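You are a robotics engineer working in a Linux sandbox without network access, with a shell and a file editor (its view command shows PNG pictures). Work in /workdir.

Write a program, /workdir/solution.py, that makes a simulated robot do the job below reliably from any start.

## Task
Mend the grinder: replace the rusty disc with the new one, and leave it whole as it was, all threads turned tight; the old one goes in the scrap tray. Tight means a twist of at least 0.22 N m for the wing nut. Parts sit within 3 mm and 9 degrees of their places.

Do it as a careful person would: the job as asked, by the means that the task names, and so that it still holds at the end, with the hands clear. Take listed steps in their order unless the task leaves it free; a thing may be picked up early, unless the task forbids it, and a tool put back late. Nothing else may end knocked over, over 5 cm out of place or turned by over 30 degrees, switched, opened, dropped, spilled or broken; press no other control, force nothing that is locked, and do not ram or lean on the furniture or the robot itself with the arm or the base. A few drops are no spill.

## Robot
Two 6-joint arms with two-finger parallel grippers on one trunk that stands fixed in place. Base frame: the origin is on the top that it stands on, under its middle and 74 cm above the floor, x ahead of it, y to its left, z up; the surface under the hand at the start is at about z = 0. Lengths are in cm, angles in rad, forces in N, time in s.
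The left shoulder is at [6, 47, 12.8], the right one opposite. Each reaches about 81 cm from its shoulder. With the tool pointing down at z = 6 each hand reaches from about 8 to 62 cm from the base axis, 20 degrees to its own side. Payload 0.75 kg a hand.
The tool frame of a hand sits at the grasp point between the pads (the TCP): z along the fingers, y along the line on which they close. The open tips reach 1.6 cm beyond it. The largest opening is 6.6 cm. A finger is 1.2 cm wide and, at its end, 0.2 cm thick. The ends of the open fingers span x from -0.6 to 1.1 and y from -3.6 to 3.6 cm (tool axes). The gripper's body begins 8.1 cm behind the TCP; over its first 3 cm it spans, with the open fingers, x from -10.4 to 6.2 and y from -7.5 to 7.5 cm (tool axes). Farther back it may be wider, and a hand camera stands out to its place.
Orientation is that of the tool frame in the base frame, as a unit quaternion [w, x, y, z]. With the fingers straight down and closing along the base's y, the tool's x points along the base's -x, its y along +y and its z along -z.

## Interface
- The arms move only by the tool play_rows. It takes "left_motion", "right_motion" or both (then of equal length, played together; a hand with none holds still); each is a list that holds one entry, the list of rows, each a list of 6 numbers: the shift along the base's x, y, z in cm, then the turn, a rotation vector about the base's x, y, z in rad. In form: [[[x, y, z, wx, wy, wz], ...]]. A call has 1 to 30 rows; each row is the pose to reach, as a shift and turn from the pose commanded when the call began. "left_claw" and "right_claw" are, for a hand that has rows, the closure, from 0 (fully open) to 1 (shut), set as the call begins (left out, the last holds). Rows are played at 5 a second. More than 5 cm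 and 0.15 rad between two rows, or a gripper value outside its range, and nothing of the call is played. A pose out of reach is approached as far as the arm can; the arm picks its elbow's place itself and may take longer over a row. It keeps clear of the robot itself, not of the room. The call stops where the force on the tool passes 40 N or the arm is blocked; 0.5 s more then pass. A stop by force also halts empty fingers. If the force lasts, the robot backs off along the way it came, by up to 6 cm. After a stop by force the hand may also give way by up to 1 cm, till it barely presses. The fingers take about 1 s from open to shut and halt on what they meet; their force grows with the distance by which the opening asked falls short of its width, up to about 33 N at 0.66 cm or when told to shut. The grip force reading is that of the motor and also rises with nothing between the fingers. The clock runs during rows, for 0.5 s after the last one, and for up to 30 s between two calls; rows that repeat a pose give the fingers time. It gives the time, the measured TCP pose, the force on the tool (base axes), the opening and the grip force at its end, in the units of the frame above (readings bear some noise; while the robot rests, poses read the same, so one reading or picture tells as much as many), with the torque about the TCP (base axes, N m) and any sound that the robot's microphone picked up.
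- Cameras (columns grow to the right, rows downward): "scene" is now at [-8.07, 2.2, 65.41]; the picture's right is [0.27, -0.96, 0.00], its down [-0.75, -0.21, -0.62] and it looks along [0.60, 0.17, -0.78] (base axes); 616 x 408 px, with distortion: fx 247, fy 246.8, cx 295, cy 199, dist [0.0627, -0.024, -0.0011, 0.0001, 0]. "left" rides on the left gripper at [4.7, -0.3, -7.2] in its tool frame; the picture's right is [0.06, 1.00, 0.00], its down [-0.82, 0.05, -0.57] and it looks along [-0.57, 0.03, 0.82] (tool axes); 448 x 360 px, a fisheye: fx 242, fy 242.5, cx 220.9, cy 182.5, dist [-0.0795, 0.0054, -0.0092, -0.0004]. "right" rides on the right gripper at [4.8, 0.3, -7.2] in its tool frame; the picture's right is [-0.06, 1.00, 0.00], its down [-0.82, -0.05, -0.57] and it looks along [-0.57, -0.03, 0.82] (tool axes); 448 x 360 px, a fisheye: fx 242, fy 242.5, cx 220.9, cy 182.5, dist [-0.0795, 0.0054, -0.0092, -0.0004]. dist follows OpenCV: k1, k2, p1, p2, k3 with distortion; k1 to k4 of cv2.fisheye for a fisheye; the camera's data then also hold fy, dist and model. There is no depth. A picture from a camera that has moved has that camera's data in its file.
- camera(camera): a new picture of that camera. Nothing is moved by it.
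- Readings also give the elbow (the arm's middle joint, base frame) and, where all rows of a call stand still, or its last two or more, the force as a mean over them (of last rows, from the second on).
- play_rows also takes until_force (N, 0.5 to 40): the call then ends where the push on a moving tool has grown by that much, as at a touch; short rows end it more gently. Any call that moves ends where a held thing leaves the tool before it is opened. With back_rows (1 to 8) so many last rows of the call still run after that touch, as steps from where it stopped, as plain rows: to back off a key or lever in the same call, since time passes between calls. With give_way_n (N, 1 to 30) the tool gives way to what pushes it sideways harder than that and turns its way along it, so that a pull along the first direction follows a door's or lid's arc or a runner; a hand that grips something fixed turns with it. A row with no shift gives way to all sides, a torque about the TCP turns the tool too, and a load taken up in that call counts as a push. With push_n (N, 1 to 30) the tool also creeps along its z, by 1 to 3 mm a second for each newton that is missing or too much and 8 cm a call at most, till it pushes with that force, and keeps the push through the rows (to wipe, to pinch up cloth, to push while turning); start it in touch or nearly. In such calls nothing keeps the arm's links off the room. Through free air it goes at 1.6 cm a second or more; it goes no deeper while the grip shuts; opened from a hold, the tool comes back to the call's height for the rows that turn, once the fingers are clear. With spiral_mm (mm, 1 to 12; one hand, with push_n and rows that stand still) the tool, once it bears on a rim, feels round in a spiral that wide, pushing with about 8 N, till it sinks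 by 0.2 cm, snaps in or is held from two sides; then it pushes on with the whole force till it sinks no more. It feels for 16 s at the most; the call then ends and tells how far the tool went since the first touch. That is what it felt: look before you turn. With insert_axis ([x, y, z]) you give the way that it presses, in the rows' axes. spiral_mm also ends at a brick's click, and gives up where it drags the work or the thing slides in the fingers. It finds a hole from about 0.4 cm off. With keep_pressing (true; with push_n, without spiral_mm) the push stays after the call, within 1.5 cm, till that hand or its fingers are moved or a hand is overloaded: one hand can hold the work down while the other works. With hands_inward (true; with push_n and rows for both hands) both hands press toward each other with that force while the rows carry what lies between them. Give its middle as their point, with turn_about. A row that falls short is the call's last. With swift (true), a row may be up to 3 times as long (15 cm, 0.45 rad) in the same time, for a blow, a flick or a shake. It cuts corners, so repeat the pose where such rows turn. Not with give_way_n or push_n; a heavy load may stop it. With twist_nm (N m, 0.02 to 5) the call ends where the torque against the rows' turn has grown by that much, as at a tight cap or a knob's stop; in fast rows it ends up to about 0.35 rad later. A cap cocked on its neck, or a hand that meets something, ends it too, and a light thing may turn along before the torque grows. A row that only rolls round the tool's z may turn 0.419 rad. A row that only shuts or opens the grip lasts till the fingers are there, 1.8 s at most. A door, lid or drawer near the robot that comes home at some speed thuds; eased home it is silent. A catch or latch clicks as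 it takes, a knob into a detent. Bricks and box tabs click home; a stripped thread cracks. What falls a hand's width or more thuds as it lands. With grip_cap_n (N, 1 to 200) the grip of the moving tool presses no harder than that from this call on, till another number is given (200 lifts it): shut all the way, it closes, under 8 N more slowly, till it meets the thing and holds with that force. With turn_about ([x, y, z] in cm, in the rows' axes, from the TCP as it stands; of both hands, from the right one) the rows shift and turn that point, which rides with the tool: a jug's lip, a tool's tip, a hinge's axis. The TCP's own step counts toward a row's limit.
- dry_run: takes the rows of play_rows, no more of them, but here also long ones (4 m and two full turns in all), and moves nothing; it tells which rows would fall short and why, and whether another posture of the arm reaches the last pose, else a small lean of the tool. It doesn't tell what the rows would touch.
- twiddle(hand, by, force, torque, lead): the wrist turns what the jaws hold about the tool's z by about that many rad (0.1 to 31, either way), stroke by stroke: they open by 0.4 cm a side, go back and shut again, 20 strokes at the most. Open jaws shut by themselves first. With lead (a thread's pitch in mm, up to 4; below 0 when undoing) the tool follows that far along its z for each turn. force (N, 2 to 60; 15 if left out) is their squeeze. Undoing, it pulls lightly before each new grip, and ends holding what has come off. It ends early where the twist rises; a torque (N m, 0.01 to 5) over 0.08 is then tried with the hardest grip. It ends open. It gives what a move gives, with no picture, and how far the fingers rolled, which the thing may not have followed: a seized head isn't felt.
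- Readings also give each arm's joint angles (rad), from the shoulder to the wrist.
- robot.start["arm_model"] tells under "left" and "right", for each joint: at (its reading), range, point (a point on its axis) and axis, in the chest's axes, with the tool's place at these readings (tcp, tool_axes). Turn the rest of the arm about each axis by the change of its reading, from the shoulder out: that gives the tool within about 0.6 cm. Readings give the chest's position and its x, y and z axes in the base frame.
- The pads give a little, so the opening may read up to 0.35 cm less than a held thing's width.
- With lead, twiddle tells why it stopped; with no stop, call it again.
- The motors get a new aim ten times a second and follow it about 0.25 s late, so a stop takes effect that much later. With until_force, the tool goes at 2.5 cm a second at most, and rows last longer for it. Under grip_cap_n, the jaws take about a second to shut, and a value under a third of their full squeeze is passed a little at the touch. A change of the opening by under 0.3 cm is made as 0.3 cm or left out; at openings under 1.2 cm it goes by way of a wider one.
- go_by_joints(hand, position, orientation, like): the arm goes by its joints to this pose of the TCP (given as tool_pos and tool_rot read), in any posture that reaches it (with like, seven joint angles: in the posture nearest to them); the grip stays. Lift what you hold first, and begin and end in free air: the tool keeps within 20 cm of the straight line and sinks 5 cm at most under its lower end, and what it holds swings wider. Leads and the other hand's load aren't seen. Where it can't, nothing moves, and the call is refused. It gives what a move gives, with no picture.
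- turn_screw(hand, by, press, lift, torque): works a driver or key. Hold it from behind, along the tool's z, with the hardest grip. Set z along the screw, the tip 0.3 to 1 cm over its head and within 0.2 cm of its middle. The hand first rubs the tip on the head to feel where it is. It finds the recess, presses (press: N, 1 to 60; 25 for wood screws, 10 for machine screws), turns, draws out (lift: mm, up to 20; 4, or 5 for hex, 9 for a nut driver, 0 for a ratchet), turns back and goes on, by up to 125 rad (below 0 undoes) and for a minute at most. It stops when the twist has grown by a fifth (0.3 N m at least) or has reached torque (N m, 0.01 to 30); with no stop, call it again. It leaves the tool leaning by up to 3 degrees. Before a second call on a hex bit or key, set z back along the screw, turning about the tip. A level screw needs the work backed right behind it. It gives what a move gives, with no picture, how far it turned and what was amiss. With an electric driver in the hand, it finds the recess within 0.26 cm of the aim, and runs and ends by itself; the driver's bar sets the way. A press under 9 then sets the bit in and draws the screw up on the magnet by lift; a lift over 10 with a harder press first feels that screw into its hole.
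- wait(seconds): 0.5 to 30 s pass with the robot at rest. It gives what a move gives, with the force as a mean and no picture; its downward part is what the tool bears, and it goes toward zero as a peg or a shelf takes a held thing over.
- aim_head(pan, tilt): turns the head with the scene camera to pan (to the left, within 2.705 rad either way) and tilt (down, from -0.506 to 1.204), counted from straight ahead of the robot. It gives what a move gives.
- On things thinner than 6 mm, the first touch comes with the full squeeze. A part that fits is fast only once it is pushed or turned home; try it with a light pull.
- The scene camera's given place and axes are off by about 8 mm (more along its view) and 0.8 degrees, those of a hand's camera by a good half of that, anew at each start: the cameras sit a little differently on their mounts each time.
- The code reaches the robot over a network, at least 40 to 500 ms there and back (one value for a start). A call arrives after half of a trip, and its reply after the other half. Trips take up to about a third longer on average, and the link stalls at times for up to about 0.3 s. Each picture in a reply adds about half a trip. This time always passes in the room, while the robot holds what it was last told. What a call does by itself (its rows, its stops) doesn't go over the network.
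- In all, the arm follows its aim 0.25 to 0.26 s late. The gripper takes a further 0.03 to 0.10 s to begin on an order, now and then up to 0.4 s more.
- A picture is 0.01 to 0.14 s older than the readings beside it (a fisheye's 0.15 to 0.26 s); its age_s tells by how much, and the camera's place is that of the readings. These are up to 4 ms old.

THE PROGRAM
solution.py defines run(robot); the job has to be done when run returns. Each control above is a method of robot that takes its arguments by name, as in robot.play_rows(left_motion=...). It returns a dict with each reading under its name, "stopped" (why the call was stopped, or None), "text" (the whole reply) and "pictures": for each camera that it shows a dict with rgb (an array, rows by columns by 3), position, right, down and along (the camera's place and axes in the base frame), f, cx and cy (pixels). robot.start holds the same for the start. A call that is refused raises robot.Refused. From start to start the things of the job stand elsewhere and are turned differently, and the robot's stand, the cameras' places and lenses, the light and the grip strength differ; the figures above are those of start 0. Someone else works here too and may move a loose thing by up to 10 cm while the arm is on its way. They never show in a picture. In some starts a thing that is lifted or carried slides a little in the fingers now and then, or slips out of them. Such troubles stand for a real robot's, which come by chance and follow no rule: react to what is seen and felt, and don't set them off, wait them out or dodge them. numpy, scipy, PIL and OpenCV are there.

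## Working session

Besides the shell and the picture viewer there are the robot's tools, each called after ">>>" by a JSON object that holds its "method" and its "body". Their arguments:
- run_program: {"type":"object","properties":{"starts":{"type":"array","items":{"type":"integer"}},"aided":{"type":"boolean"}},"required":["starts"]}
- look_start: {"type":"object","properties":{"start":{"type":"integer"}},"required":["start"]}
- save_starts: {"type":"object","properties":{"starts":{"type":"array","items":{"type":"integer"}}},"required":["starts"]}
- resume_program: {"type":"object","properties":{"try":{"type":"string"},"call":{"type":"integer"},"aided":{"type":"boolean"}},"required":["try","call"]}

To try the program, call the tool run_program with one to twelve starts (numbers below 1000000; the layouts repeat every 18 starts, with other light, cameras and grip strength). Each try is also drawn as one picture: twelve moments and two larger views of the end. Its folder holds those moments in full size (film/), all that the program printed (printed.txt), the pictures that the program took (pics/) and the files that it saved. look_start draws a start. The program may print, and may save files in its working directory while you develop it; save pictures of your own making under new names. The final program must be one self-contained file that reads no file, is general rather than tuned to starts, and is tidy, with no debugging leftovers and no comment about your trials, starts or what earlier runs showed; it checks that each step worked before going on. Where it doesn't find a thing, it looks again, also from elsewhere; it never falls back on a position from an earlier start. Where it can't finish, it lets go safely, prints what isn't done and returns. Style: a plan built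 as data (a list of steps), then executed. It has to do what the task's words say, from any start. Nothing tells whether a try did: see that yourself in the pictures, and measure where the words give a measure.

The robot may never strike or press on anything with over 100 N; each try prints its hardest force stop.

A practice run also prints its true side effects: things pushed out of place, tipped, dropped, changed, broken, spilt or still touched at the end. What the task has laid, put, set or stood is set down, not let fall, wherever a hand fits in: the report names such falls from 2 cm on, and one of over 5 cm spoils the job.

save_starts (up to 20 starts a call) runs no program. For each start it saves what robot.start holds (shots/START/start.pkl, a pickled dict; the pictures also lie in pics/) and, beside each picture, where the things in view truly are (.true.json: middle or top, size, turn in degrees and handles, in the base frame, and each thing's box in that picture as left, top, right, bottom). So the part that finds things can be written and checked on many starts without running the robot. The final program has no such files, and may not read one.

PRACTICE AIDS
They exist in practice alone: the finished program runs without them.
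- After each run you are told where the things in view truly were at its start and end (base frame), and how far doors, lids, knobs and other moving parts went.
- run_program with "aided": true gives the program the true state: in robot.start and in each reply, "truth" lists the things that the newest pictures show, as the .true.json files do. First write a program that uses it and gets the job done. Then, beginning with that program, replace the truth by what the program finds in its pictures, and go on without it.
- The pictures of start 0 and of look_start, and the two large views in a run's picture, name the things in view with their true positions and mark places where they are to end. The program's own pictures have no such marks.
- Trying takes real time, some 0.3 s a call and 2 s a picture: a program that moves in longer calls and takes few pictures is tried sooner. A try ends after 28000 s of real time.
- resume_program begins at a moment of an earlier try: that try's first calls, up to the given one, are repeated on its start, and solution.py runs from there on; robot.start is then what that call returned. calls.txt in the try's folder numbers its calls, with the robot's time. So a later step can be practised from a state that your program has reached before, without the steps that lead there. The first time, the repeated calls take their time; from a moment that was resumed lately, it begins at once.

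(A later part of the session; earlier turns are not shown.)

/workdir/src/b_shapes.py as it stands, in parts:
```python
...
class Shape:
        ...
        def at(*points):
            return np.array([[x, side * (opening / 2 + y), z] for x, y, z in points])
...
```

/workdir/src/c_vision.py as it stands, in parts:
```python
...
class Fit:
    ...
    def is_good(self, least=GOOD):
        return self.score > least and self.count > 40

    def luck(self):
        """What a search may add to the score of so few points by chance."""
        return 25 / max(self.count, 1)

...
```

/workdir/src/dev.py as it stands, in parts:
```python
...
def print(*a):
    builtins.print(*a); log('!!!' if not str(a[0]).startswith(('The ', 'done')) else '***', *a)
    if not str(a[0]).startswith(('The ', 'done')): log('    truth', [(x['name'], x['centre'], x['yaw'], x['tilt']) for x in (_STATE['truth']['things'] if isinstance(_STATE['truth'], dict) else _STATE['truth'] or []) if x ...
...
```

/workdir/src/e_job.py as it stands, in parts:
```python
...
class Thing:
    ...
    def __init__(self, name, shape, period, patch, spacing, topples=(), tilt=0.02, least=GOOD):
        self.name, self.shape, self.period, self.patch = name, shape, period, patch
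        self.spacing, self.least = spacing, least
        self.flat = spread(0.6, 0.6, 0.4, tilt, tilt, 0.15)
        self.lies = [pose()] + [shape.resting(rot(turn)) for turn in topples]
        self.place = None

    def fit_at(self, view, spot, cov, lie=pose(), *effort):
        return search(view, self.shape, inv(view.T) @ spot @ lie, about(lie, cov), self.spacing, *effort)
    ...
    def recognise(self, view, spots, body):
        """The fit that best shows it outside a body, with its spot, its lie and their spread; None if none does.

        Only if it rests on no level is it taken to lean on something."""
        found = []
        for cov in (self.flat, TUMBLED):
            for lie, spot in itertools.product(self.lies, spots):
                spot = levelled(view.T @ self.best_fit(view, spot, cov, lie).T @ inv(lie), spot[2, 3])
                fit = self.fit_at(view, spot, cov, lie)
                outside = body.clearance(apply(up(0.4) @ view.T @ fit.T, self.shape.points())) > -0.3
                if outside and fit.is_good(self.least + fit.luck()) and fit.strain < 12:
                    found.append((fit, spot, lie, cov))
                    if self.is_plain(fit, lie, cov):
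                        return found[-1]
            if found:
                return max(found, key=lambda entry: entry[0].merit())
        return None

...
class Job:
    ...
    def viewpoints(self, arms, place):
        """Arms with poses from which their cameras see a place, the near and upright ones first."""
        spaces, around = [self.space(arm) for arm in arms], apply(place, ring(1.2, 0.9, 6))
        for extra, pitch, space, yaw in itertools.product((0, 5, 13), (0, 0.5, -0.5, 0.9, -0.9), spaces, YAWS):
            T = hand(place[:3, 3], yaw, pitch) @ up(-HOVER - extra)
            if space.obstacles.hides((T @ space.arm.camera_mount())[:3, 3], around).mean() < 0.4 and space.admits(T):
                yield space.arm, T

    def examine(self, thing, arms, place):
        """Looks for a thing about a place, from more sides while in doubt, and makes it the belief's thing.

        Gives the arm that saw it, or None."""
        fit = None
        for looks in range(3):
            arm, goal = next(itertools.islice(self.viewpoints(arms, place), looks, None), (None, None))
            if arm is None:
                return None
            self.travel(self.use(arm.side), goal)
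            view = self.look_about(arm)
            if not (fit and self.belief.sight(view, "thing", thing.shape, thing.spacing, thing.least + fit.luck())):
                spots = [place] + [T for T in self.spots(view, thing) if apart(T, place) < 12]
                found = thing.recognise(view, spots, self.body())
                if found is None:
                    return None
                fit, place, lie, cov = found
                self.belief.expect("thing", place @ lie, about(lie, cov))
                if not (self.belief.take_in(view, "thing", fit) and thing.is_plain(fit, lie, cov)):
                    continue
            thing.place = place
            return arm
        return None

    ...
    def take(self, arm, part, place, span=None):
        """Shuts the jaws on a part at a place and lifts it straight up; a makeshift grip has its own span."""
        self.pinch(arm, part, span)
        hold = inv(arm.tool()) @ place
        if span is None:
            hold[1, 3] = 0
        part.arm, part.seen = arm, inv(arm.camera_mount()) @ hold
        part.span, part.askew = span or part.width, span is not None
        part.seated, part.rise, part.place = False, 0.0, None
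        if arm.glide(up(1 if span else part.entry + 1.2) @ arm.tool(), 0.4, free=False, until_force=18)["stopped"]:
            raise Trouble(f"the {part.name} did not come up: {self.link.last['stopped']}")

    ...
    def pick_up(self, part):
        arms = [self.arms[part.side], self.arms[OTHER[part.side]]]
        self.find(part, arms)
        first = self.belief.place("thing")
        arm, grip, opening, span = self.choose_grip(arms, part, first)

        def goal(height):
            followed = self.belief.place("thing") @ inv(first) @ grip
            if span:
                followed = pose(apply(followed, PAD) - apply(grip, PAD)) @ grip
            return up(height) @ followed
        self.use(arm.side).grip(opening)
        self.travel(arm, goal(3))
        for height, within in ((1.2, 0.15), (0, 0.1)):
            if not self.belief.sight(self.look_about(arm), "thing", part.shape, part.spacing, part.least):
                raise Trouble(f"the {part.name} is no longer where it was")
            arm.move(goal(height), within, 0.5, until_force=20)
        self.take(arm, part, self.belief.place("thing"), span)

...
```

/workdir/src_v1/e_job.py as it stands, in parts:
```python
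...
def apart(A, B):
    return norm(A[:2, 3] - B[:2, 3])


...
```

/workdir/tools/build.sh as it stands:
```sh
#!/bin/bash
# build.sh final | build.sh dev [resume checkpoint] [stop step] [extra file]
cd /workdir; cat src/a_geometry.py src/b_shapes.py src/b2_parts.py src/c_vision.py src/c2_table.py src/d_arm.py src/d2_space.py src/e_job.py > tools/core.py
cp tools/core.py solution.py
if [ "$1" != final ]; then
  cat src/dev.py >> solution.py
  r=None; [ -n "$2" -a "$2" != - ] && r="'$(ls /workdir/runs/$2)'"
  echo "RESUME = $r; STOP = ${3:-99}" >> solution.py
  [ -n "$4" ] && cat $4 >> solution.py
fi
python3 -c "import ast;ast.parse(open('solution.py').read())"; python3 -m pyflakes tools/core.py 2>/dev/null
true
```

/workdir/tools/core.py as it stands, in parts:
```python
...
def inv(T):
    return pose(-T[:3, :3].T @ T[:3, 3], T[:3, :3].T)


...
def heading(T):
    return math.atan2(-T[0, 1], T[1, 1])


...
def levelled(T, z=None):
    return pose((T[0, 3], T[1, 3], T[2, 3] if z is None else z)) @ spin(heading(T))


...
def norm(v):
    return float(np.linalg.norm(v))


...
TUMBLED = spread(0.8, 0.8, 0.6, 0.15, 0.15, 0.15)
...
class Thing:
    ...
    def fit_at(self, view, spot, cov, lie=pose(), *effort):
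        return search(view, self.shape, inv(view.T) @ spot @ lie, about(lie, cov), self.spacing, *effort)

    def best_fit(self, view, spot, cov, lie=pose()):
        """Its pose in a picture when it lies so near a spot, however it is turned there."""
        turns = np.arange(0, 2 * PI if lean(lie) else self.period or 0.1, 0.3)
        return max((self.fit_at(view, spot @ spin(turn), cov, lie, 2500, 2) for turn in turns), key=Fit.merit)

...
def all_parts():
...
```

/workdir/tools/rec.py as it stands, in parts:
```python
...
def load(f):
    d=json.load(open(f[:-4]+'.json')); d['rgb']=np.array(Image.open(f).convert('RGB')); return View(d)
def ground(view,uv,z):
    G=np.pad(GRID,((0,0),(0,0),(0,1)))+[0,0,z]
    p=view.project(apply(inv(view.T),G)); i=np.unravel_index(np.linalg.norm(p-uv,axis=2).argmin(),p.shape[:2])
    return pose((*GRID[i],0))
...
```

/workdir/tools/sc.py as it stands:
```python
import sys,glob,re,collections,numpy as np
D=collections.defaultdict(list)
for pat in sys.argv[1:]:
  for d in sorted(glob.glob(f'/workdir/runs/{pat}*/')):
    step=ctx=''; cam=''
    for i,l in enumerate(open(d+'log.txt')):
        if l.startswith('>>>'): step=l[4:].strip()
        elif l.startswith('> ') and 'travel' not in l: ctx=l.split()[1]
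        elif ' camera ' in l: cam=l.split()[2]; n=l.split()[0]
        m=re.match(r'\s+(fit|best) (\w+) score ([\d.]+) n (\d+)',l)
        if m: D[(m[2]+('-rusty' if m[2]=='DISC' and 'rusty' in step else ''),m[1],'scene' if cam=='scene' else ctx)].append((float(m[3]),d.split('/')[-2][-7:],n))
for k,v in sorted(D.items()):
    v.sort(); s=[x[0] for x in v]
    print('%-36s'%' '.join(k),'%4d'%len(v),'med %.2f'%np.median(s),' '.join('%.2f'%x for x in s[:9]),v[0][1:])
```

View /workdir/view/rec.png

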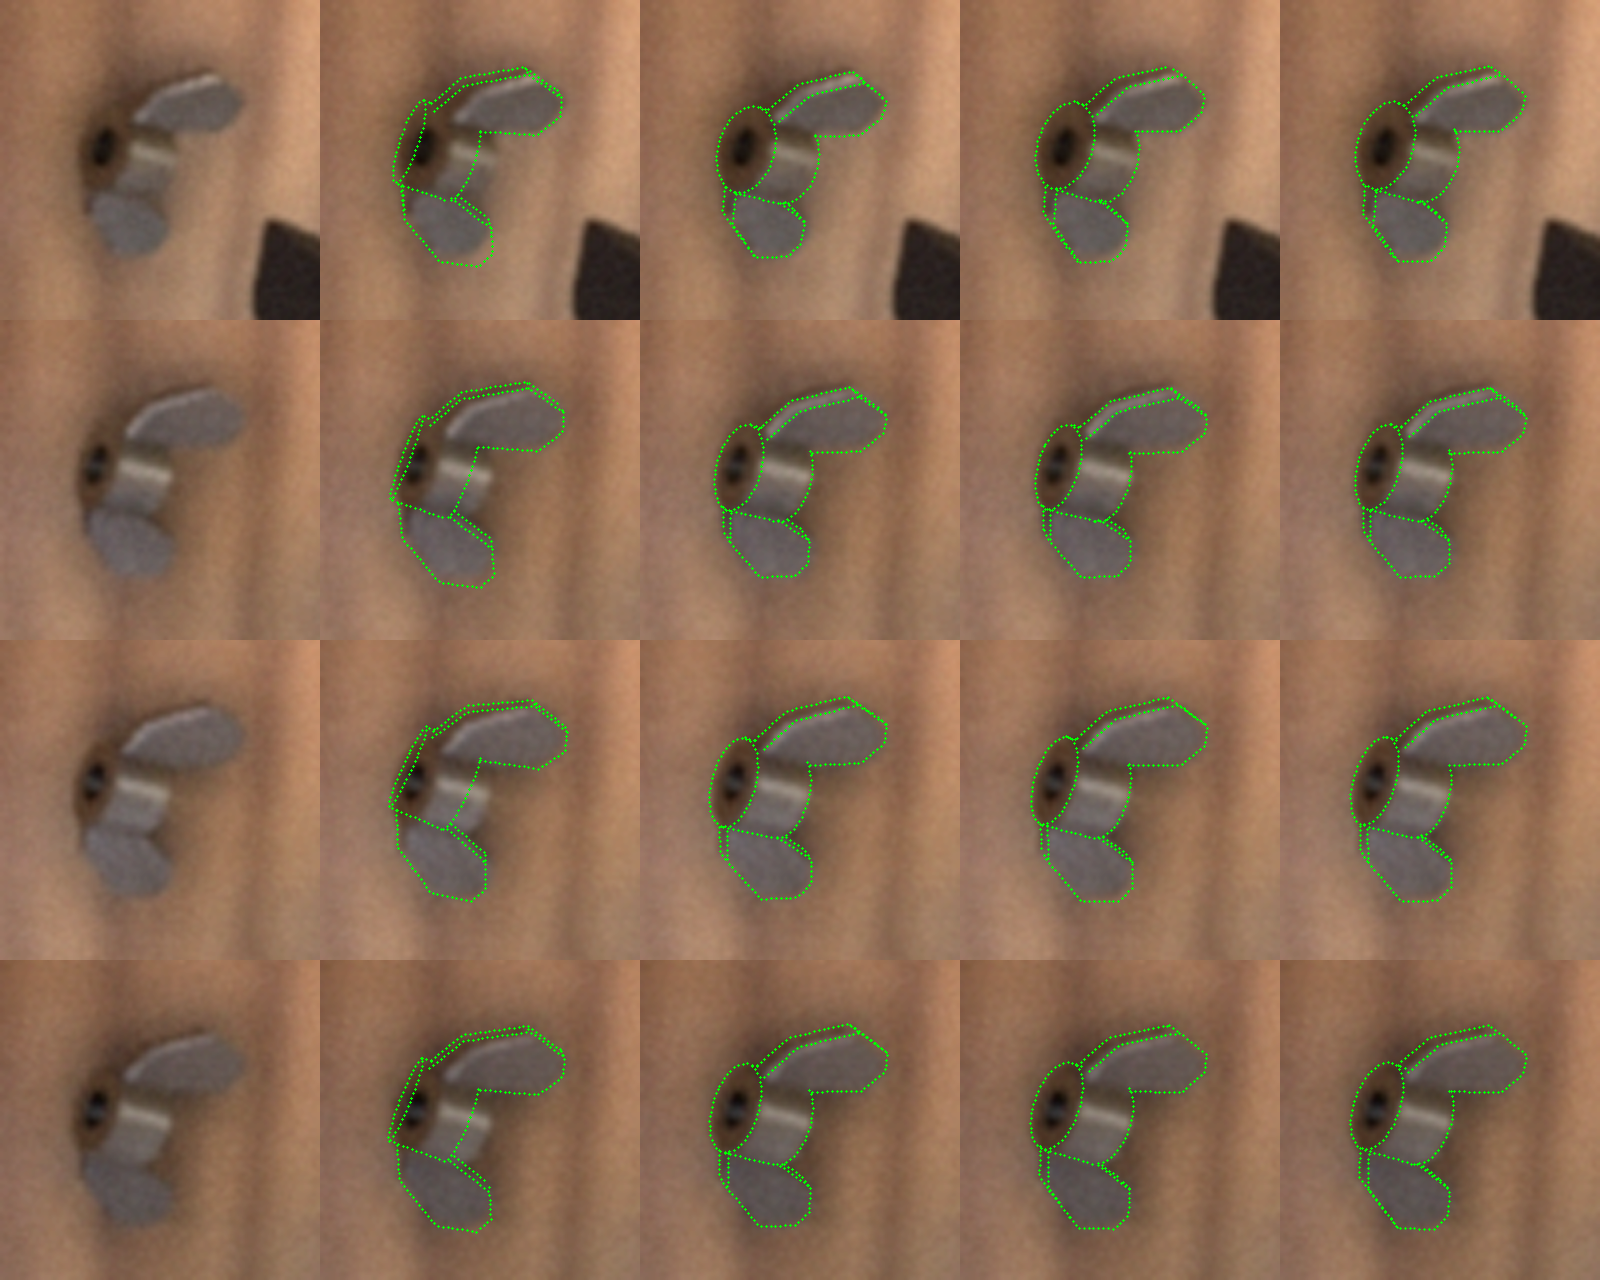

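```bash
cd /workdir && cat src/dev.py | sed -n 1,127p; ls runs | tail -80 | tr '\n' ' '; nproc
```

```text
# ================= development only =================
import pickle, time as _time, os
np.set_printoptions(precision=2, suppress=True, linewidth=220)
_LOG = open('log.txt', 'w'); _EV = []; _STATE = {'n': 0, 'pic': 0, 'truth': None}
import builtins
def log(*a): builtins.print(*a, file=_LOG, flush=True)
def f2(v): return '[' + ' '.join('%.2f' % x for x in np.ravel(v)) + ']'
def fpose(T): return f2(T[:3, 3]) + ' lean %.1f hd %.0f' % (np.degrees(lean(T)) if T[2, 2] > 0 else 180 - np.degrees(lean(T)), np.degrees(heading(T)))
def truth(name):
    t = _STATE['truth'] or []
    t = t['things'] if isinstance(t, dict) else t
    return [(x['centre'], x['yaw'], x['tilt']) for x in t if x['name'] == name]
_call = Link.call
def _logged(self, name, **a):
    r = _call(self, name, **a); _STATE['n'] += 1
    if r.get('truth'):
        new = r['truth']; new = new['things'] if isinstance(new, dict) else new
        old = _STATE['truth'] or []; old = old['things'] if isinstance(old, dict) else old
        _STATE['truth'] = new + [x for x in old if x['name'] not in [y['name'] for y in new]]
    if name == 'camera':
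        _STATE['pic'] = _STATE['n']; _EV.append(dict(kind='pic', n=_STATE['n'], pic=r['pictures'][a['camera']], cam=a['camera'], truth=r.get('truth'), last={k: v for k, v in self.last.items() if k not in ('pictures', 'text', 'truth', 'arm_model')}))
        log('#%d camera %s' % (_STATE['n'], a['camera']))
    else:
        side = 'left' if 'left_motion' in a or a.get('hand') == 'left' else 'right'
        opts = {k: (round(v, 2) if isinstance(v, float) else v) for k, v in a.items() if 'motion' not in k}
        rows = a.get(side + '_motion', [[[0] * 6]])[0]
        extra = {k: v for k, v in r.items() if not k.startswith(('left_', 'right_', 'chest', 'head', 'stopped', 'stops')) and 'allow' not in k and k not in ('truth', 'text', 'pictures', 'time_s')}
        arm = _STATE.get(side)
        log('#%d t%.0f %s %s n%d %s %s ->' % (_STATE['n'], r.get('time_s', 0), name[:4], side[0], len(rows), f2(rows[-1]), opts or ''), fpose(arm.tool()) if arm else '',
            'F', f2(r.get(side + '_mean force', r[side + '_contact_force'])), 'Tz', r[side + '_ft_torque'][2], 'op', r[side + '_opening'], 'gf', r[side + '_finger_force'], r['stopped'] or '', extra or '')
    return r
Link.call = _logged
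_ainit = Arm.__init__
def _arm_init(self, link, belief, side):
    _ainit(self, link, belief, side); _STATE[side] = self
Arm.__init__ = _arm_init
_play = Arm.play
def _arm_play(self, path, claw=None, **o):
    before = self.told.copy(); r = _play(self, path, claw, **o)
    _EV.append(dict(kind='play', n=_STATE['n'], side=self.side, before=before, path=np.array(path), told=self.told.copy(), posed=self.posed(), joints=self.joints(), read=self.read_pose(), tool=self.tool(), load=self.load, stopped=r['stopped'], force=self.reading('contact_force'), torque=self.reading('ft_torque'), opening=self.reading('opening'), truth=r.get('truth')))
    return r
Arm.play = _arm_play
_search = search
def _name(shape): return next((k for k, v in globals().items() if v is shape), 'fingers' if not shape.solids else 'joined')
def search(view, shape, guess, cov, *a, **k):
    f = _search(view, shape, guess, cov, *a, **k); _note(view, shape, guess, cov, f); return f
def _note(view, shape, guess, cov, f, tag='fit'):
    log('   ' + tag + ' %s score %.2f n %d strain %.1f step %s sd %s' % (_name(shape), f.score, f.count, f.strain, f2(step_between(guess, f.T) * [1, 1, 1, 57, 57, 57]), f2(np.sqrt(np.diag(f.cov)) * [1, 1, 1, 57, 57, 57])), fpose(view.T @ f.T) if shape.solids or shape is TRAY else '')
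    _EV.append(dict(kind='fit', n=_STATE['pic'], name=_name(shape), T=f.T, guess=guess, cov=cov, score=f.score, camT=view.T, shape=(shape.solids, shape.marks, shape.covers), hiding=[((s.solids, s.marks, s.covers), T) for s, T in view.hiding]))
_upd = Belief.update
def _update(self, model, fit):
    ok = _upd(self, model, fit)
    if not ok: log('   UPDATE REJECTED')
    return ok
Belief.update = _update
def checkpoint(job, k):
    robot, job.link.robot = job.link.robot, None
    last = job.link.last; job.link.last = {a: v for a, v in last.items() if a != 'pictures'}
    pickle.dump((k, _dump(job)), open('cp_%03d.pkl' % _STATE['n'], 'wb')); job.link.robot, job.link.last = robot, last
    log('=== checkpoint after step', k, 'call', _STATE['n'])
import io, types
class _P(pickle.Pickler):
    def persistent_id(self, o):
        if isinstance(o, (type, types.FunctionType, Shape)):
            if isinstance(o, Shape):
                n = _name(o)
                return n if n in globals() else None
            if globals().get(o.__name__) is o and o.__module__ == __name__: return o.__name__
class _U(pickle.Unpickler):
    def persistent_load(self, n): return globals()[n]
def _dump(o):
    f = io.BytesIO(); _P(f).dump(o); return f.getvalue()
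def restore(robot, path):
    k, data = pickle.load(open(path, 'rb')); job = _U(io.BytesIO(data)).load(); job.link.robot = robot
    _STATE['n'] = int(path[-7:-4])
    for a in job.arms.values(): _STATE[a.side] = a
    for fresh in all_parts():
        old = job.parts[fresh.name]
        for key, v in vars(fresh).items():
            if key in ('lies', 'pinches', 'least', 'flat', 'opening', 'patch') or not hasattr(old, key): setattr(old, key, v)
    job.tray.lies = [pose()]
    return job, k
import builtins
def print(*a):
    builtins.print(*a); log('!!!' if not str(a[0]).startswith(('The ', 'done')) else '***', *a)
    if not str(a[0]).startswith(('The ', 'done')): log('    truth', [(x['name'], x['centre'], x['yaw'], x['tilt']) for x in (_STATE['truth']['things'] if isinstance(_STATE['truth'], dict) else _STATE['truth'] or []) if x['name'] in str(a[0]).replace('left nut', 'wing nut').replace('right nut', 'wing nut')])
def _wrap(name):
    f = getattr(Job, name)
    def g(self, *a, **k):
        log('> %s %s' % (name, ' '.join(x.name if isinstance(x, Thing) else x if isinstance(x, str) else '' for x in a)))
        r = f(self, *a, **k)
        if name in ('bring_over', 'sits_right', 'free_spot', 'let_go', 'take', 'start_thread', 'regrip', 'screw_on', 'tighten'):
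            part = next((x for x in a if isinstance(x, Part)), None) or self.parts[a[0]]
            log('< %s' % name, fpose(r) if isinstance(r, np.ndarray) else r if not isinstance(r, (View, Arm)) else '', truth('wing nut' if part.threaded else part.name), truth('masa grinder'))
        return r
    setattr(Job, name, g)
for _n in 'travel reach_for take pick_up choose_grip find examine push_out regrip unscrew free_spot let_go set_down bring_over sits_right start_thread screw_on tighten recover'.split(): _wrap(_n)
_bf = Thing.best_fit
def _best_fit(self, view, place, cov, lie=pose()):
    global search
    keep, search = search, _search
    try: f = _bf(self, view, place, cov, lie)
    finally: search = keep
    _note(view, self.shape, inv(view.T) @ place @ lie, cov, f, 'best(%s%.0f at %s)' % ('T' if cov is TUMBLED else 'F', np.degrees(lean(lie)), f2(place[:3, 3]))); return f
Thing.best_fit = _best_fit
def run(robot):
    _STATE['truth'] = robot.start.get('truth'); t = _time.process_time()
    for k, p in robot.start.get('pictures', {}).items(): _EV.append(dict(kind='pic', n=0, pic=p, cam=k))
    try:
        job, done = restore(robot, RESUME) if RESUME else (Job(robot), -1)
        for k, step in enumerate(PLAN):
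            if k > done:
                log('>>>', *step)
                if not carry_out(job, step):
                    print('FAILED', *step)
                    for g in GIVING_UP: carry_out(job, g)
                    break
                checkpoint(job, k)
                if k == STOP: break
        else: print('done', job.link.last['time_s'])
    finally:
        log('cpu', _time.process_time() - t)
        if 'left' in _STATE:
            b = _STATE['left'].belief; log('belief', f2(b.x[:20] * np.r_[[57] * 6, 1e4, 1e4, 1, 1, 1, 57, 57, 57, 1, 1, 1, 57, 57, 57]), f2(b.x[20:40] * np.r_[[57] * 6, 1e4, 1e4, 1, 1, 1, 57, 57, 57, 1, 1, 1, 57, 57, 57]), fpose(b.place('grinder')))
        pickle.dump(_EV, open('events.pkl', 'wb'))
024_start1 024_start2 024_start3 024_start4 025_start0 025_start1 025_start2 025_start3 025_start4 025_start5 026_start10 026_start11 026_start12 026_start13 026_start14 026_start15 026_start16 026_start17 026_start6 026_start7 026_start8 026_start9 027_start11 027_start14 027_start16 027_start7 028_start18 028_start19 028_start20 028_start21 028_start22 028_start23 029_start21 029_start24 029_start25 029_start26 029_start27 029_start28 029_start29 029_start30 029_start31 029_start32 029_start33 029_start34 030_start30 030_start35 030_start36 031_start35 032_start35 033_start35 034_start35 035_start35 036_start35 037_start37 037_start38 037_start39 037_start40 037_start41 037_start42 037_start43 037_start44 037_start45 037_start46 037_start47 037_start48 038_start0 039_start35 040_start35 041_start49 041_start50 041_start51 041_start52 041_start53 041_start54 041_start55 041_start56 041_start57 041_start58 041_start59 041_start60 2
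```

```bash
cd /workdir && cat > tools/fp.py <<'E'
import sys,glob,re,pickle,numpy as np,os
rows=[]
for d in sorted(glob.glob('/workdir/runs/03[1-9]*/')+glob.glob('/workdir/runs/040*/')+glob.glob('/workdir/runs/030*/')):
    if not os.path.exists(d+'events.pkl'): continue
    ev=pickle.load(open(d+'events.pkl','rb'))
    fits=[e for e in ev if e['kind']=='fit']
    pics={e['n']:e for e in ev if e['kind']=='pic'}
    ctx='';k=0
    for l in open(d+'log.txt'):
        if l.startswith('> ') and 'travel' not in l: ctx=l.split()[1]
        m=re.match(r'\s+(fit|best\S*(?: at \[.*?\]\))?) (\w+) score ([\d.]+) n (\d+) strain ([\d.]+)',l)
        if not m: continue
        e=fits[k];k+=1
        if m[2] not in('NUT','COLLAR','YOKE') or not m[1].startswith('best') or ctx!='examine': continue
        tr=pics[e['n']].get('truth') or []
        tr=tr['things'] if isinstance(tr,dict) else tr
        name={'NUT':'wing nut','COLLAR':'brass collar','YOKE':'red yoke'}[m[2]]
        T=e['camT']@e['T']; c=T[:3,3]+T[:3,2]*{'NUT':1,'COLLAR':.5,'YOKE':1.5}[m[2]]
        near=min([(np.linalg.norm(c-x['centre']),x['tilt']) for x in tr if x['name']==name],default=(99,0))
        lean=np.degrees(np.arccos(np.clip(T[2,2],-1,1)))
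        rows.append((m[2],float(m[3]),int(m[4]),float(m[5]),near[0],near[1],lean,m[1][5:9],d[-12:-1],e['n'],np.round(c,1)))
pickle.dump(rows,open('/tmp/fp.pkl','wb'))
for name in ('NUT','COLLAR','YOKE'):
    R=[r for r in rows if r[0]==name and r[2]>40 and r[3]<12]
    false=sorted([r for r in R if r[4]>1.5],key=lambda r:-(r[1]-25/r[2]))
    print(name,len(R),'false',len(false))
    for r in false[:12]: print('  F %.2f n%d net %.2f strain %.1f d %.1f'%(r[1],r[2],r[1]-25/r[2],r[3],r[4]),*r[7:])
    wrong=sorted([r for r in R if r[4]<=1.5 and abs(r[5]-r[6])>30],key=lambda r:-(r[1]-25/r[2]))
    for r in wrong[:8]: print('  W %.2f n%d net %.2f strain %.1f d %.1f true %.0f fit %.0f'%(r[1],r[2],r[1]-25/r[2],r[3],r[4],r[5],r[6]),*r[7:])
    best={}
    for r in R:
        if r[4]<=1.0 and abs(r[5]-r[6])<15: best[r[8],r[9]]=max(best.get((r[8],r[9]),(0,0)),(round(r[1]-25/r[2],2),r[5]))
    print('  true net',sorted(best.values())[:25],len(best))
E
python3 tools/fp.py
```

```text
NUT 606 false 335
  F 0.67 n150 net 0.50 strain 8.8 d 1.8 T180 035_start35 612 [22.9 -4.9 14.5]
  F 0.62 n147 net 0.45 strain 5.5 d 6.5 T90  035_start35 690 [27.5  0.2 13.2]
  F 0.74 n80 net 0.43 strain 1.5 d 6.2 F180 035_start35 775 [26.7  0.7 14. ]
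  F 0.54 n172 net 0.39 strain 10.0 d 2.0 T115 035_start35 638 [23.  -4.4 12.1]
  F 0.53 n182 net 0.39 strain 6.4 d 1.7 T115 035_start35 547 [23.1 -4.6 14.4]
  F 0.69 n84 net 0.39 strain 3.9 d 6.2 F180 035_start35 587 [26.4  1.  13.9]
  F 0.56 n140 net 0.38 strain 4.2 d 7.5 T90  035_start35 587 [27.3  1.9 13. ]
  F 0.52 n176 net 0.38 strain 6.6 d 1.6 T115 035_start35 668 [22.9 -4.6 14.4]
  F 0.52 n173 net 0.38 strain 6.3 d 1.6 T115 035_start35 755 [22.9 -4.6 14.4]
  F 0.53 n161 net 0.37 strain 5.3 d 1.5 T0 a 035_start35 718 [22.  -4.1 15. ]
  F 0.52 n171 net 0.37 strain 6.9 d 1.7 T90  035_start35 718 [22.9 -4.6 14.6]
  F 0.52 n168 net 0.37 strain 7.6 d 1.5 T90  035_start35 640 [23.  -4.6 14.2]
  W 0.68 n144 net 0.51 strain 4.6 d 1.1 true 40 fit 172 T180 035_start35 638 [22.4 -3.5 12.6]
  W 0.67 n124 net 0.47 strain 5.7 d 1.2 true 40 fit 169 T180 035_start35 545 [22.5 -3.5 12.5]
  W 0.61 n155 net 0.45 strain 1.0 d 0.6 true 40 fit 0 F0 a 035_start35 507 [22.5 -3.8 13.3]
  W 0.66 n118 net 0.45 strain 8.2 d 1.3 true 40 fit 165 T180 035_start35 739 [22.6 -3.6 12.5]
  W 0.53 n222 net 0.42 strain 8.2 d 0.5 true 40 fit 2 F0 a 035_start35 666 [22.4 -3.6 13.3]
  W 0.53 n220 net 0.42 strain 8.5 d 0.5 true 40 fit 0 F0 a 035_start35 751 [22.4 -3.6 13.2]
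  W 0.56 n174 net 0.42 strain 3.7 d 1.0 true 40 fit 98 T90  035_start35 612 [21.5 -3.7 12.9]
  W 0.51 n260 net 0.41 strain 5.2 d 0.9 true 180 fit 1 F0 a 040_start35 472 [10.9  9.1  1.9]
  true net [(0.48, 96), (0.49, 95), (0.49, 95), (0.5, 95), (0.51, 96), (0.52, 114), (0.53, 114), (0.55, 114), (0.55, 180), (0.56, 114), (0.57, 90), (0.57, 90), (0.58, 0), (0.58, 0), (0.58, 90), (0.6, 0), (0.61, 0), (0.62, 0), (0.62, 0), (0.62, 90), (0.62, 90), (0.63, 0), (0.63, 0), (0.63, 0), (0.63, 90)] 67
COLLAR 85 false 10
  F 0.30 n179 net 0.16 strain 2.3 d 1.5 F0 a 035_start35 437 [14.  -4.8  0. ]
  F 0.29 n176 net 0.15 strain 3.7 d 1.6 F0 a 035_start35 437 [14.  -4.8 -0. ]
  F 0.28 n176 net 0.14 strain 4.4 d 1.7 F0 a 035_start35 461 [14.  -4.7 -0.1]
  F 0.28 n175 net 0.14 strain 4.1 d 1.7 F0 a 035_start35 461 [14.  -4.7 -0.2]
  F 0.27 n174 net 0.13 strain 3.8 d 1.7 F0 a 035_start35 353 [14.  -4.8 -0.2]
  F 0.25 n170 net 0.10 strain 8.6 d 2.2 F0 a 035_start35 413 [14.4 -4.5 -0.5]
  F 0.23 n178 net 0.09 strain 5.3 d 1.6 F0 a 035_start35 377 [13.9 -4.5  0.1]
  F 0.23 n178 net 0.09 strain 2.3 d 1.6 F0 a 035_start35 377 [14.  -4.6  0.1]
  F 0.14 n174 net -0.00 strain 7.6 d 4.6 F0 a 034_start35 366 [ 20.9 -19.7   0.6]
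  F 0.06 n184 net -0.08 strain 0.8 d 5.6 F0 a 037_start45 292 [ 35.9 -11.8   0.5]
  W 0.92 n175 net 0.78 strain 1.5 d 0.3 true 180 fit 1 F0 a 036_start35 316 [18.2 -2.6  3.7]
  W 0.92 n174 net 0.78 strain 1.5 d 0.3 true 180 fit 1 F0 a 036_start35 380 [18.2 -2.6  3.7]
  W 0.92 n173 net 0.78 strain 1.5 d 0.3 true 180 fit 1 F0 a 036_start35 311 [18.2 -2.6  3.7]
  W 0.92 n172 net 0.77 strain 1.2 d 0.3 true 180 fit 1 F0 a 036_start35 395 [18.2 -2.6  3.6]
  W 0.92 n171 net 0.77 strain 1.3 d 0.3 true 180 fit 1 F0 a 036_start35 390 [18.2 -2.6  3.7]
  W 0.92 n171 net 0.77 strain 1.2 d 0.3 true 180 fit 1 F0 a 036_start35 402 [18.2 -2.6  3.7]
  W 0.92 n169 net 0.77 strain 1.3 d 0.4 true 180 fit 1 F0 a 036_start35 355 [18.2 -2.6  3.7]
  W 0.91 n177 net 0.77 strain 2.0 d 0.3 true 180 fit 2 F0 a 036_start35 326 [18.2 -2.5  3.7]
  true net [(0.43, 90), (0.47, 90), (0.47, 90), (0.47, 90), (0.48, 90), (0.49, 90), (0.49, 90), (0.49, 90), (0.5, 90), (0.5, 90), (0.64, 0), (0.66, 0), (0.67, 0), (0.67, 0), (0.68, 0), (0.68, 0), (0.7, 0), (0.7, 0), (0.7, 0), (0.71, 0), (0.71, 0), (0.72, 0), (0.72, 0), (0.73, 0), (0.73, 0)] 30
YOKE 183 false 134
  F 0.68 n456 net 0.63 strain 9.4 d 2.4 F90  033_start35 579 [10.2  7.2  0.1]
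  F 0.68 n428 net 0.62 strain 10.4 d 2.8 F90  033_start35 648 [ 8.7 24.   0.4]
  F 0.67 n322 net 0.59 strain 6.9 d 1.6 F180 033_start35 648 [ 7.  23.3  0.6]
  F 0.68 n246 net 0.58 strain 6.8 d 1.9 T163 039_start35 728 [19.5 12.3  1.4]
  F 0.64 n368 net 0.57 strain 7.7 d 1.7 F180 033_start35 579 [10.8  7.4  0.7]
  F 0.62 n496 net 0.57 strain 11.8 d 1.9 F90  033_start35 557 [12.5  8.  -0.2]
  F 0.63 n396 net 0.57 strain 4.0 d 2.7 F90  033_start35 648 [ 8.7 24.   0.3]
  F 0.67 n238 net 0.56 strain 5.6 d 1.9 T163 039_start35 715 [19.5 12.2  1.4]
  F 0.61 n448 net 0.55 strain 3.3 d 2.3 F90  033_start35 583 [10.3  8.1  0.3]
  F 0.67 n212 net 0.55 strain 4.7 d 1.7 T180 039_start35 715 [19.8 12.7  1.6]
  F 0.60 n481 net 0.55 strain 6.8 d 1.7 F90  033_start35 557 [11.2  8.2  1.4]
  F 0.59 n442 net 0.53 strain 4.4 d 2.2 F90  033_start35 583 [10.3  8.1  0.4]
  W 0.78 n382 net 0.71 strain 4.7 d 0.6 true 125 fit 166 F180 033_start35 553 [12.7  7.4  1.7]
  W 0.77 n387 net 0.71 strain 9.1 d 0.4 true 125 fit 166 F180 033_start35 553 [12.6  7.6  1.7]
  W 0.49 n310 net 0.41 strain 8.5 d 1.3 true 90 fit 0 F0 a 033_start35 583 [12.8  8.8  1.2]
  W 0.48 n290 net 0.39 strain 5.2 d 1.3 true 90 fit 7 F0 a 033_start35 583 [12.8  8.8  1.2]
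  W 0.47 n310 net 0.39 strain 10.7 d 1.3 true 95 fit 159 T180 039_start35 719 [19.9 12.9  2.2]
  W 0.44 n338 net 0.37 strain 5.8 d 0.9 true 90 fit 13 F0 a 033_start35 579 [12.8  8.4  1.2]
  W 0.42 n350 net 0.35 strain 4.0 d 1.4 true 90 fit 9 F0 a 033_start35 600 [12.9  8.7  1.7]
  W 0.41 n395 net 0.35 strain 6.5 d 0.8 true 90 fit 3 F0 a 033_start35 579 [12.9  8.2  1.5]
  true net [(0.49, 0), (0.49, 0), (0.51, 0), (0.52, 0), (0.52, 0), (0.53, 0), (0.53, 0), (0.54, 90), (0.55, 0), (0.55, 0), (0.56, 0), (0.57, 0), (0.57, 0), (0.57, 0), (0.58, 0), (0.58, 90), (0.59, 0), (0.6, 0), (0.6, 0), (0.6, 0), (0.6, 0), (0.61, 0), (0.64, 0), (0.73, 0), (0.75, 0)] 25
```

```bash
cd /workdir && python3 - <<'E'
import pickle
rows=pickle.load(open('/tmp/fp.pkl','rb'))
R=[r for r in rows if r[0]=='NUT' and r[2]>40 and r[3]<12 and r[4]>1.5 and r[10][2]<2.6]
print(len(R))
for r in sorted(R,key=lambda r:-r[1])[:15]: print('%.2f n%d strain %.1f d %.1f'%r[1:5],*r[7:])
from PIL import Image, ImageDraw
import glob,os
fs=sorted(glob.glob('runs/041_start56/pics/*.png'))
fs=[f for f in fs if 370<=int(os.path.basename(f)[:3])<=470]
print([os.path.basename(f) for f in fs])
W=5
im=Image.new('RGB',(W*336,4*270))
for i,f in enumerate(fs[:20]):
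    a=Image.open(f).resize((336,270)); ImageDraw.Draw(a).text((2,2),os.path.basename(f),fill='yellow')
    im.paste(a,((i%W)*336,(i//W)*270))
im.save('view/s56_1.png')
E
```

```text
138
0.57 n105 strain 1.9 d 6.0 F90  039_start35 856 [14.4 18.9  0.7]
0.48 n78 strain 4.5 d 6.4 F115 039_start35 856 [14.4 19.3  0.5]
0.41 n218 strain 9.4 d 12.7 F97  033_start35 334 [15.1 17.4  0.1]
0.41 n165 strain 5.5 d 14.7 F180 033_start35 411 [13.4 18.4  0.8]
0.41 n180 strain 5.9 d 1.7 T180 039_start35 837 [10.8 16.4  0.4]
0.40 n217 strain 1.6 d 9.2 F90  040_start35 472 [14.5 17.4  0.8]
0.39 n188 strain 3.8 d 6.2 F90  039_start35 881 [16.8 21.   0.3]
0.39 n191 strain 1.4 d 9.9 F115 040_start35 472 [14.7 18.   0.2]
0.38 n162 strain 1.0 d 5.3 F180 039_start35 856 [14.5 17.8  0.8]
0.38 n183 strain 5.5 d 5.1 F115 039_start35 871 [15.7 20.7  0.1]
0.38 n183 strain 3.8 d 5.0 F115 039_start35 881 [15.8 20.   0.4]
0.38 n190 strain 2.8 d 7.1 F90  039_start35 921 [18.2 19.3  0.5]
0.37 n52 strain 11.7 d 14.2 T180 035_start35 587 [29.5 -5.5  1.7]
0.37 n210 strain 9.2 d 2.5 F115 039_start35 837 [11.9 16.7  0.2]
0.37 n191 strain 4.9 d 6.4 F90  039_start35 871 [16.7 21.8  0.2]
['370_right.png', '372_right.png', '376_left.png', '381_right.png', '384_left.png', '387_left.png', '393_left.png', '398_right.png', '400_right.png', '405_left.png', '410_left.png', '413_left.png', '415_left.png', '419_scene.png', '430_left.png', '433_left.png', '435_left.png', '439_scene.png', '443_left.png', '448_left.png', '453_left.png', '455_left.png', '459_scene.png', '463_left.png', '468_left.png']
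```

View /workdir/view/s56_1.png

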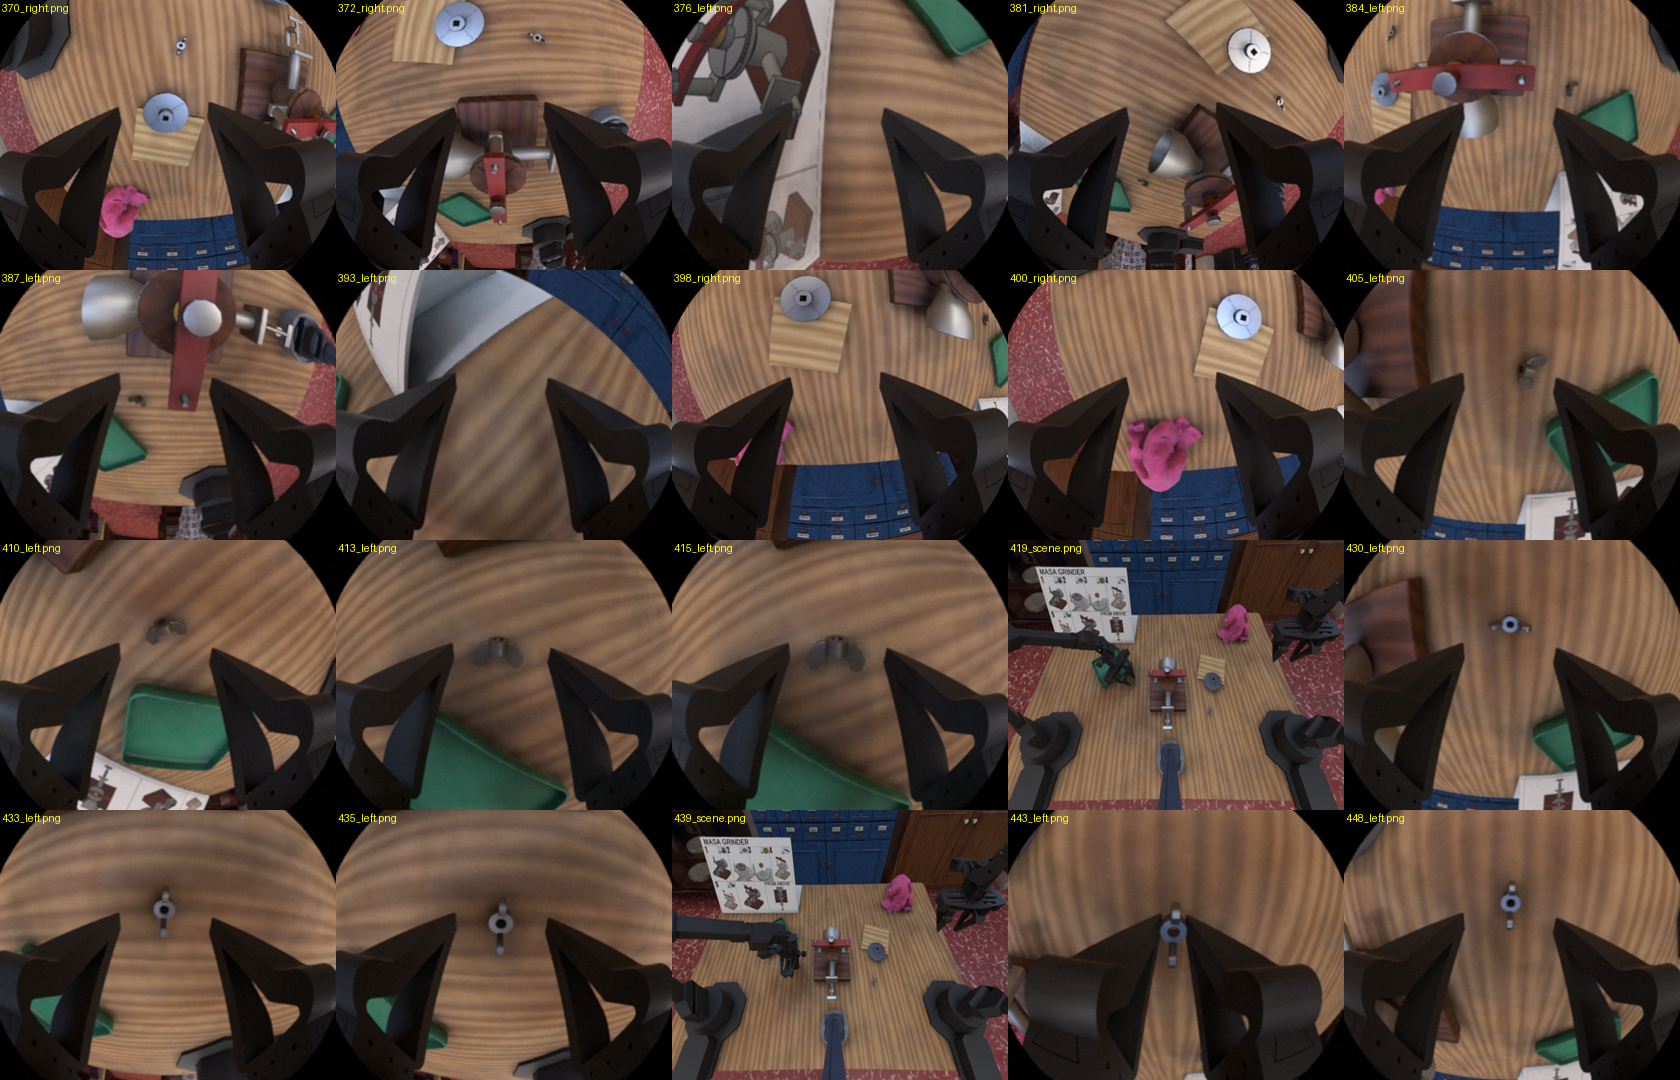

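```bash
cd /workdir && cat tools/drop.sh src/x_drop.py; cat > /tmp/t.py <<'E'
import sys; sys.path.insert(0,'/workdir/tools')
from rec import *
nut=all_parts()[4]
for n,uv in ((405,(250,135)),(410,(222,120)),(413,(216,148)),(415,(218,150))):
    view=load(f'runs/041_start56/pics/{n}_left.png')
    spot=ground(view,uv,0.6)
    for k,lie in enumerate(nut.lies):
        s=levelled(view.T@nut.best_fit(view,spot,TUMBLED,lie).T@inv(lie),0)
        fit=nut.fit_at(view,s,TUMBLED,lie)
        print(n,k,f'score {fit.score:.2f} count {fit.count} need {nut.least+fit.luck():.2f} strain {fit.strain:.1f}', np.round(s[:2,3],1), round(heading(s),2))
E
python3 /tmp/t.py
```

```text
#!/bin/bash
# drop.sh checkpoint 'python list'
cd /workdir; (echo "DROPS = $2"; cat src/x_drop.py) > /tmp/drops.py; tools/build.sh dev $1 99 /tmp/drops.py

def tr(part): return [t for t in truth('wing nut' if part.threaded else part.name) if not part.threaded or not any(o is not part and o.threaded and (o.seated and t[0][2] > 16.5 and abs(t[0][1] - 1 - o.seat[1, 3]) < 1 or o.place is not None and norm(o.place[:2, 3] - t[0][:2]) < 1.5) for o in _STATE['job'].parts.values())]
def run(robot):
    job, done = restore(robot, RESUME); _STATE['truth'] = robot.start.get('truth'); t = _time.process_time(); _STATE['job'] = job
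    try:
        for name, p, yaw, pitch, roll in DROPS:
            part = job.parts[name]; log('>>> DROP', name, p, yaw, pitch, roll)
            try:
                if p is not None:
                    carry_out(job, ('fetch_part', name)); arm = job.fetch(part)
                    job.travel(arm, hand(p, yaw, pitch, roll))
                    place = levelled(part.carried(), 0); arm.grip(6.6); part.comes_to_lie(place)
                    job.link.call('wait', seconds=1)
                    job.recover()
            except Trouble as e:
                log('setup failed', e); print('setup', name, e); continue
            log('DROPPED', tr(part)); first = tr(part); t0 = job.link.last['time_s']
            ok = carry_out(job, ('fetch_part', name)) and carry_out(job, ('lay_aside', name))
            job.link.call('play_rows', left_motion=[[[0] * 6]]); job.withdraw(); job.scene()
            builtins.print('RESULT', _STATE['n'], name, first, '->', ok, tr(part), round(job.link.last['time_s'] - t0)); log('RESULT', ok, tr(part))
            checkpoint(job, done)
    finally:
        log('cpu', _time.process_time() - t); pickle.dump(_EV, open('events.pkl', 'wb'))
Job.fetch_part = lambda self, name: self.fetch(self.parts[name])
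405 0 score 0.35 count 204 need 0.52 strain 7.7 [29.4 18.1] 2.14
405 1 score 0.51 count 216 need 0.52 strain 6.4 [28.8 18. ] 1.16
405 2 score 0.51 count 216 need 0.52 strain 0.2 [28.8 18.1] 1.16
405 3 score 0.28 count 146 need 0.57 strain 8.8 [29.5 17.9] 1.64
410 0 score 0.43 count 244 need 0.50 strain 11.8 [28.9 17.9] 0.94
410 1 score 0.58 count 206 need 0.52 strain 6.4 [28.8 18.2] 1.14
410 2 score 0.57 count 206 need 0.52 strain 0.3 [28.8 18.3] 1.14
410 3 score 0.35 count 177 need 0.54 strain 4.0 [28.3 19. ] 0.35
413 0 score 0.27 count 281 need 0.49 strain 2.9 [28.1 18. ] 1.19
413 1 score 0.41 count 235 need 0.51 strain 1.2 [28.3 18.5] 1.12
413 2 score 0.43 count 229 need 0.51 strain 6.4 [28.2 18.5] 1.13
413 3 score 0.30 count 202 need 0.52 strain 11.8 [28.3 17.8] -1.95
415 0 score 0.28 count 279 need 0.49 strain 2.1 [27.9 18. ] 0.41
415 1 score 0.41 count 297 need 0.48 strain 2.0 [28.2 18.5] 1.13
415 2 score 0.48 count 297 need 0.48 strain 0.8 [28.1 18.4] 1.14
415 3 score 0.26 count 249 need 0.50 strain 2.4 [26.2 18.6] 0.97
```

```bash
cd /workdir && grep -h -B3 "no longer where" runs/0[234]*/log.txt | grep "fit [A-Z]" | cut -c1-60; echo; python3 tools/sc.py 037 030 029 | grep -i "pick_up\|choose_grip\|let_go"
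```

```text
   fit NUT score 0.05 n 278 strain 1.0 step [-0.01 -0.02 -0.
   fit YOKE score 0.34 n 478 strain 6.3 step [-0.04 0.22 0.3
   fit NUT score 0.27 n 171 strain 5.0 step [-0.24 -0.05 -0.
   fit NUT score 0.25 n 192 strain 7.9 step [-0.21 0.38 0.19
   fit NUT score 0.40 n 157 strain 23.0 step [-0.47 0.53 -0.
   fit NUT score 0.33 n 206 strain 8.1 step [-1.23 0.21 0.09
   fit NUT score 0.26 n 174 strain 14.4 step [-0.45 0.92 0.0
   fit NUT score 0.23 n 199 strain 7.5 step [-0.41 0.35 0.17
   fit NUT score 0.39 n 174 strain 15.0 step [-0.48 0.51 -0.
   fit NUT score 0.36 n 172 strain 23.8 step [-0.90 0.08 1.5
   fit NUT score 0.27 n 210 strain 7.2 step [0.24 -0.06 0.05
   fit NUT score 0.38 n 106 strain 1.1 step [-0.08 -0.03 0.1
   fit NUT score 0.29 n 196 strain 21.3 step [-0.35 -0.15 -1
   fit YOKE score 0.66 n 364 strain 73.4 step [0.16 0.35 1.0
   fit YOKE score 0.46 n 522 strain 85.4 step [0.64 0.00 0.0
   fit NUT score 0.07 n 245 strain 6.4 step [0.25 -0.07 0.36
   fit COLLAR score 0.03 n 240 strain 5.5 step [0.18 -0.03 0
   fit YOKE score 0.31 n 405 strain 25.2 step [-0.28 -0.06 0
   fit NUT score 0.46 n 362 strain 72.7 step [-0.30 0.16 -0.

COLLAR fit choose_grip                 33 med 0.79 0.03 0.72 0.73 0.73 0.73 0.75 0.76 0.76 0.76 ('start45', '#288')
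COLLAR fit let_go                      27 med 0.83 0.76 0.76 0.76 0.77 0.77 0.78 0.79 0.80 0.81 ('start35', '#226')
DISC fit choose_grip                   36 med 0.61 0.54 0.54 0.55 0.55 0.56 0.56 0.58 0.58 0.59 ('start35', '#260')
DISC fit let_go                         1 med 0.67 0.67 ('start42', '#301')
DISC-rusty fit let_go                  27 med 0.48 0.41 0.41 0.44 0.45 0.45 0.45 0.45 0.45 0.46 ('start37', '#272')
NUT fit choose_grip                    63 med 0.72 0.07 0.61 0.61 0.62 0.62 0.63 0.64 0.65 0.65 ('start44', '#360')
NUT fit let_go                         54 med 0.75 0.65 0.67 0.69 0.70 0.70 0.71 0.71 0.71 0.73 ('start34', '#122')
YOKE fit choose_grip                   32 med 0.57 0.49 0.49 0.53 0.54 0.55 0.55 0.55 0.56 0.56 ('start37', '#347')
YOKE fit let_go                        27 med 0.60 0.52 0.53 0.54 0.54 0.54 0.56 0.56 0.57 0.57 ('start31', '#199')
joined fit let_go                      79 med 0.62 0.52 0.53 0.54 0.54 0.54 0.55 0.56 0.56 0.56 ('start43', '#344')
```

```bash
cd /workdir && cat tools/ed.py; python3 - <<'E'
p='src/e_job.py'; s=open(p).read()
def sub(a,b):
    global s
    assert s.count(a)==1,(a,s.count(a))
    s=s.replace(a,b)
sub('''        self.place = None

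    def fit_at(''','''        self.place, self.visited = None, []                 # visited: where it was looked for since it was last held

    def returns(self):
        """How often the search has come back to the place that it is at."""
        return sum(apart(T, self.visited[-1]) < 4 for T in self.visited[:-1])

    def bar(self):
        """The least score that shows it: a fainter outline will do at a place that the search keeps coming back to."""
        return self.least * (1 - 0.07 * min(self.returns(), 3))

    def fit_at(''')
sub('if outside and fit.is_good(self.least + fit.luck()) and','if outside and fit.is_good(self.bar() + fit.luck()) and')
sub('''        Gives the arm that saw it, or None."""
        fit = None
        for looks in range(3):
            arm, goal = next(itertools.islice(self.viewpoints(arms, place), looks, None), (None, None))
''','''        Each return to a place begins from another side. Gives the arm that saw it, or None."""
        thing.visited.append(place)
        fit, first = None, thing.returns() % 5
        for side in range(first, first + 3):
            arm, goal = next(itertools.islice(self.viewpoints(arms, place), side, None), (None, None))
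''')
sub('thing.shape, thing.spacing, thing.least + fit.luck())','thing.shape, thing.spacing, thing.bar() + fit.luck())')
sub('"thing", part.shape, part.spacing, part.least):','"thing", part.shape, part.spacing, part.bar()):')
sub('part.seated, part.rise, part.place = False, 0.0, None','part.seated, part.rise, part.place, part.visited = False, 0.0, None, []')
open(p,'w').write(s)
E
tools/build.sh final; python3 tools/lint.py | grep -v "^shadow"; tools/build.sh dev - 4
```

```text
def sub(path, old, new):
    s=open(path).read(); assert s.count(old)==1,(path,old,s.count(old)); open(path,'w').write(s.replace(old,new))
def between(path, start, end, new):
    s=open(path).read(); assert s.count(start)==1,(start,s.count(start)); i=s.index(start); j=s.index(end,i+len(start)); open(path,'w').write(s[:i]+new+s[j:])
unused top ['run']
unused def run
1724 lines
```

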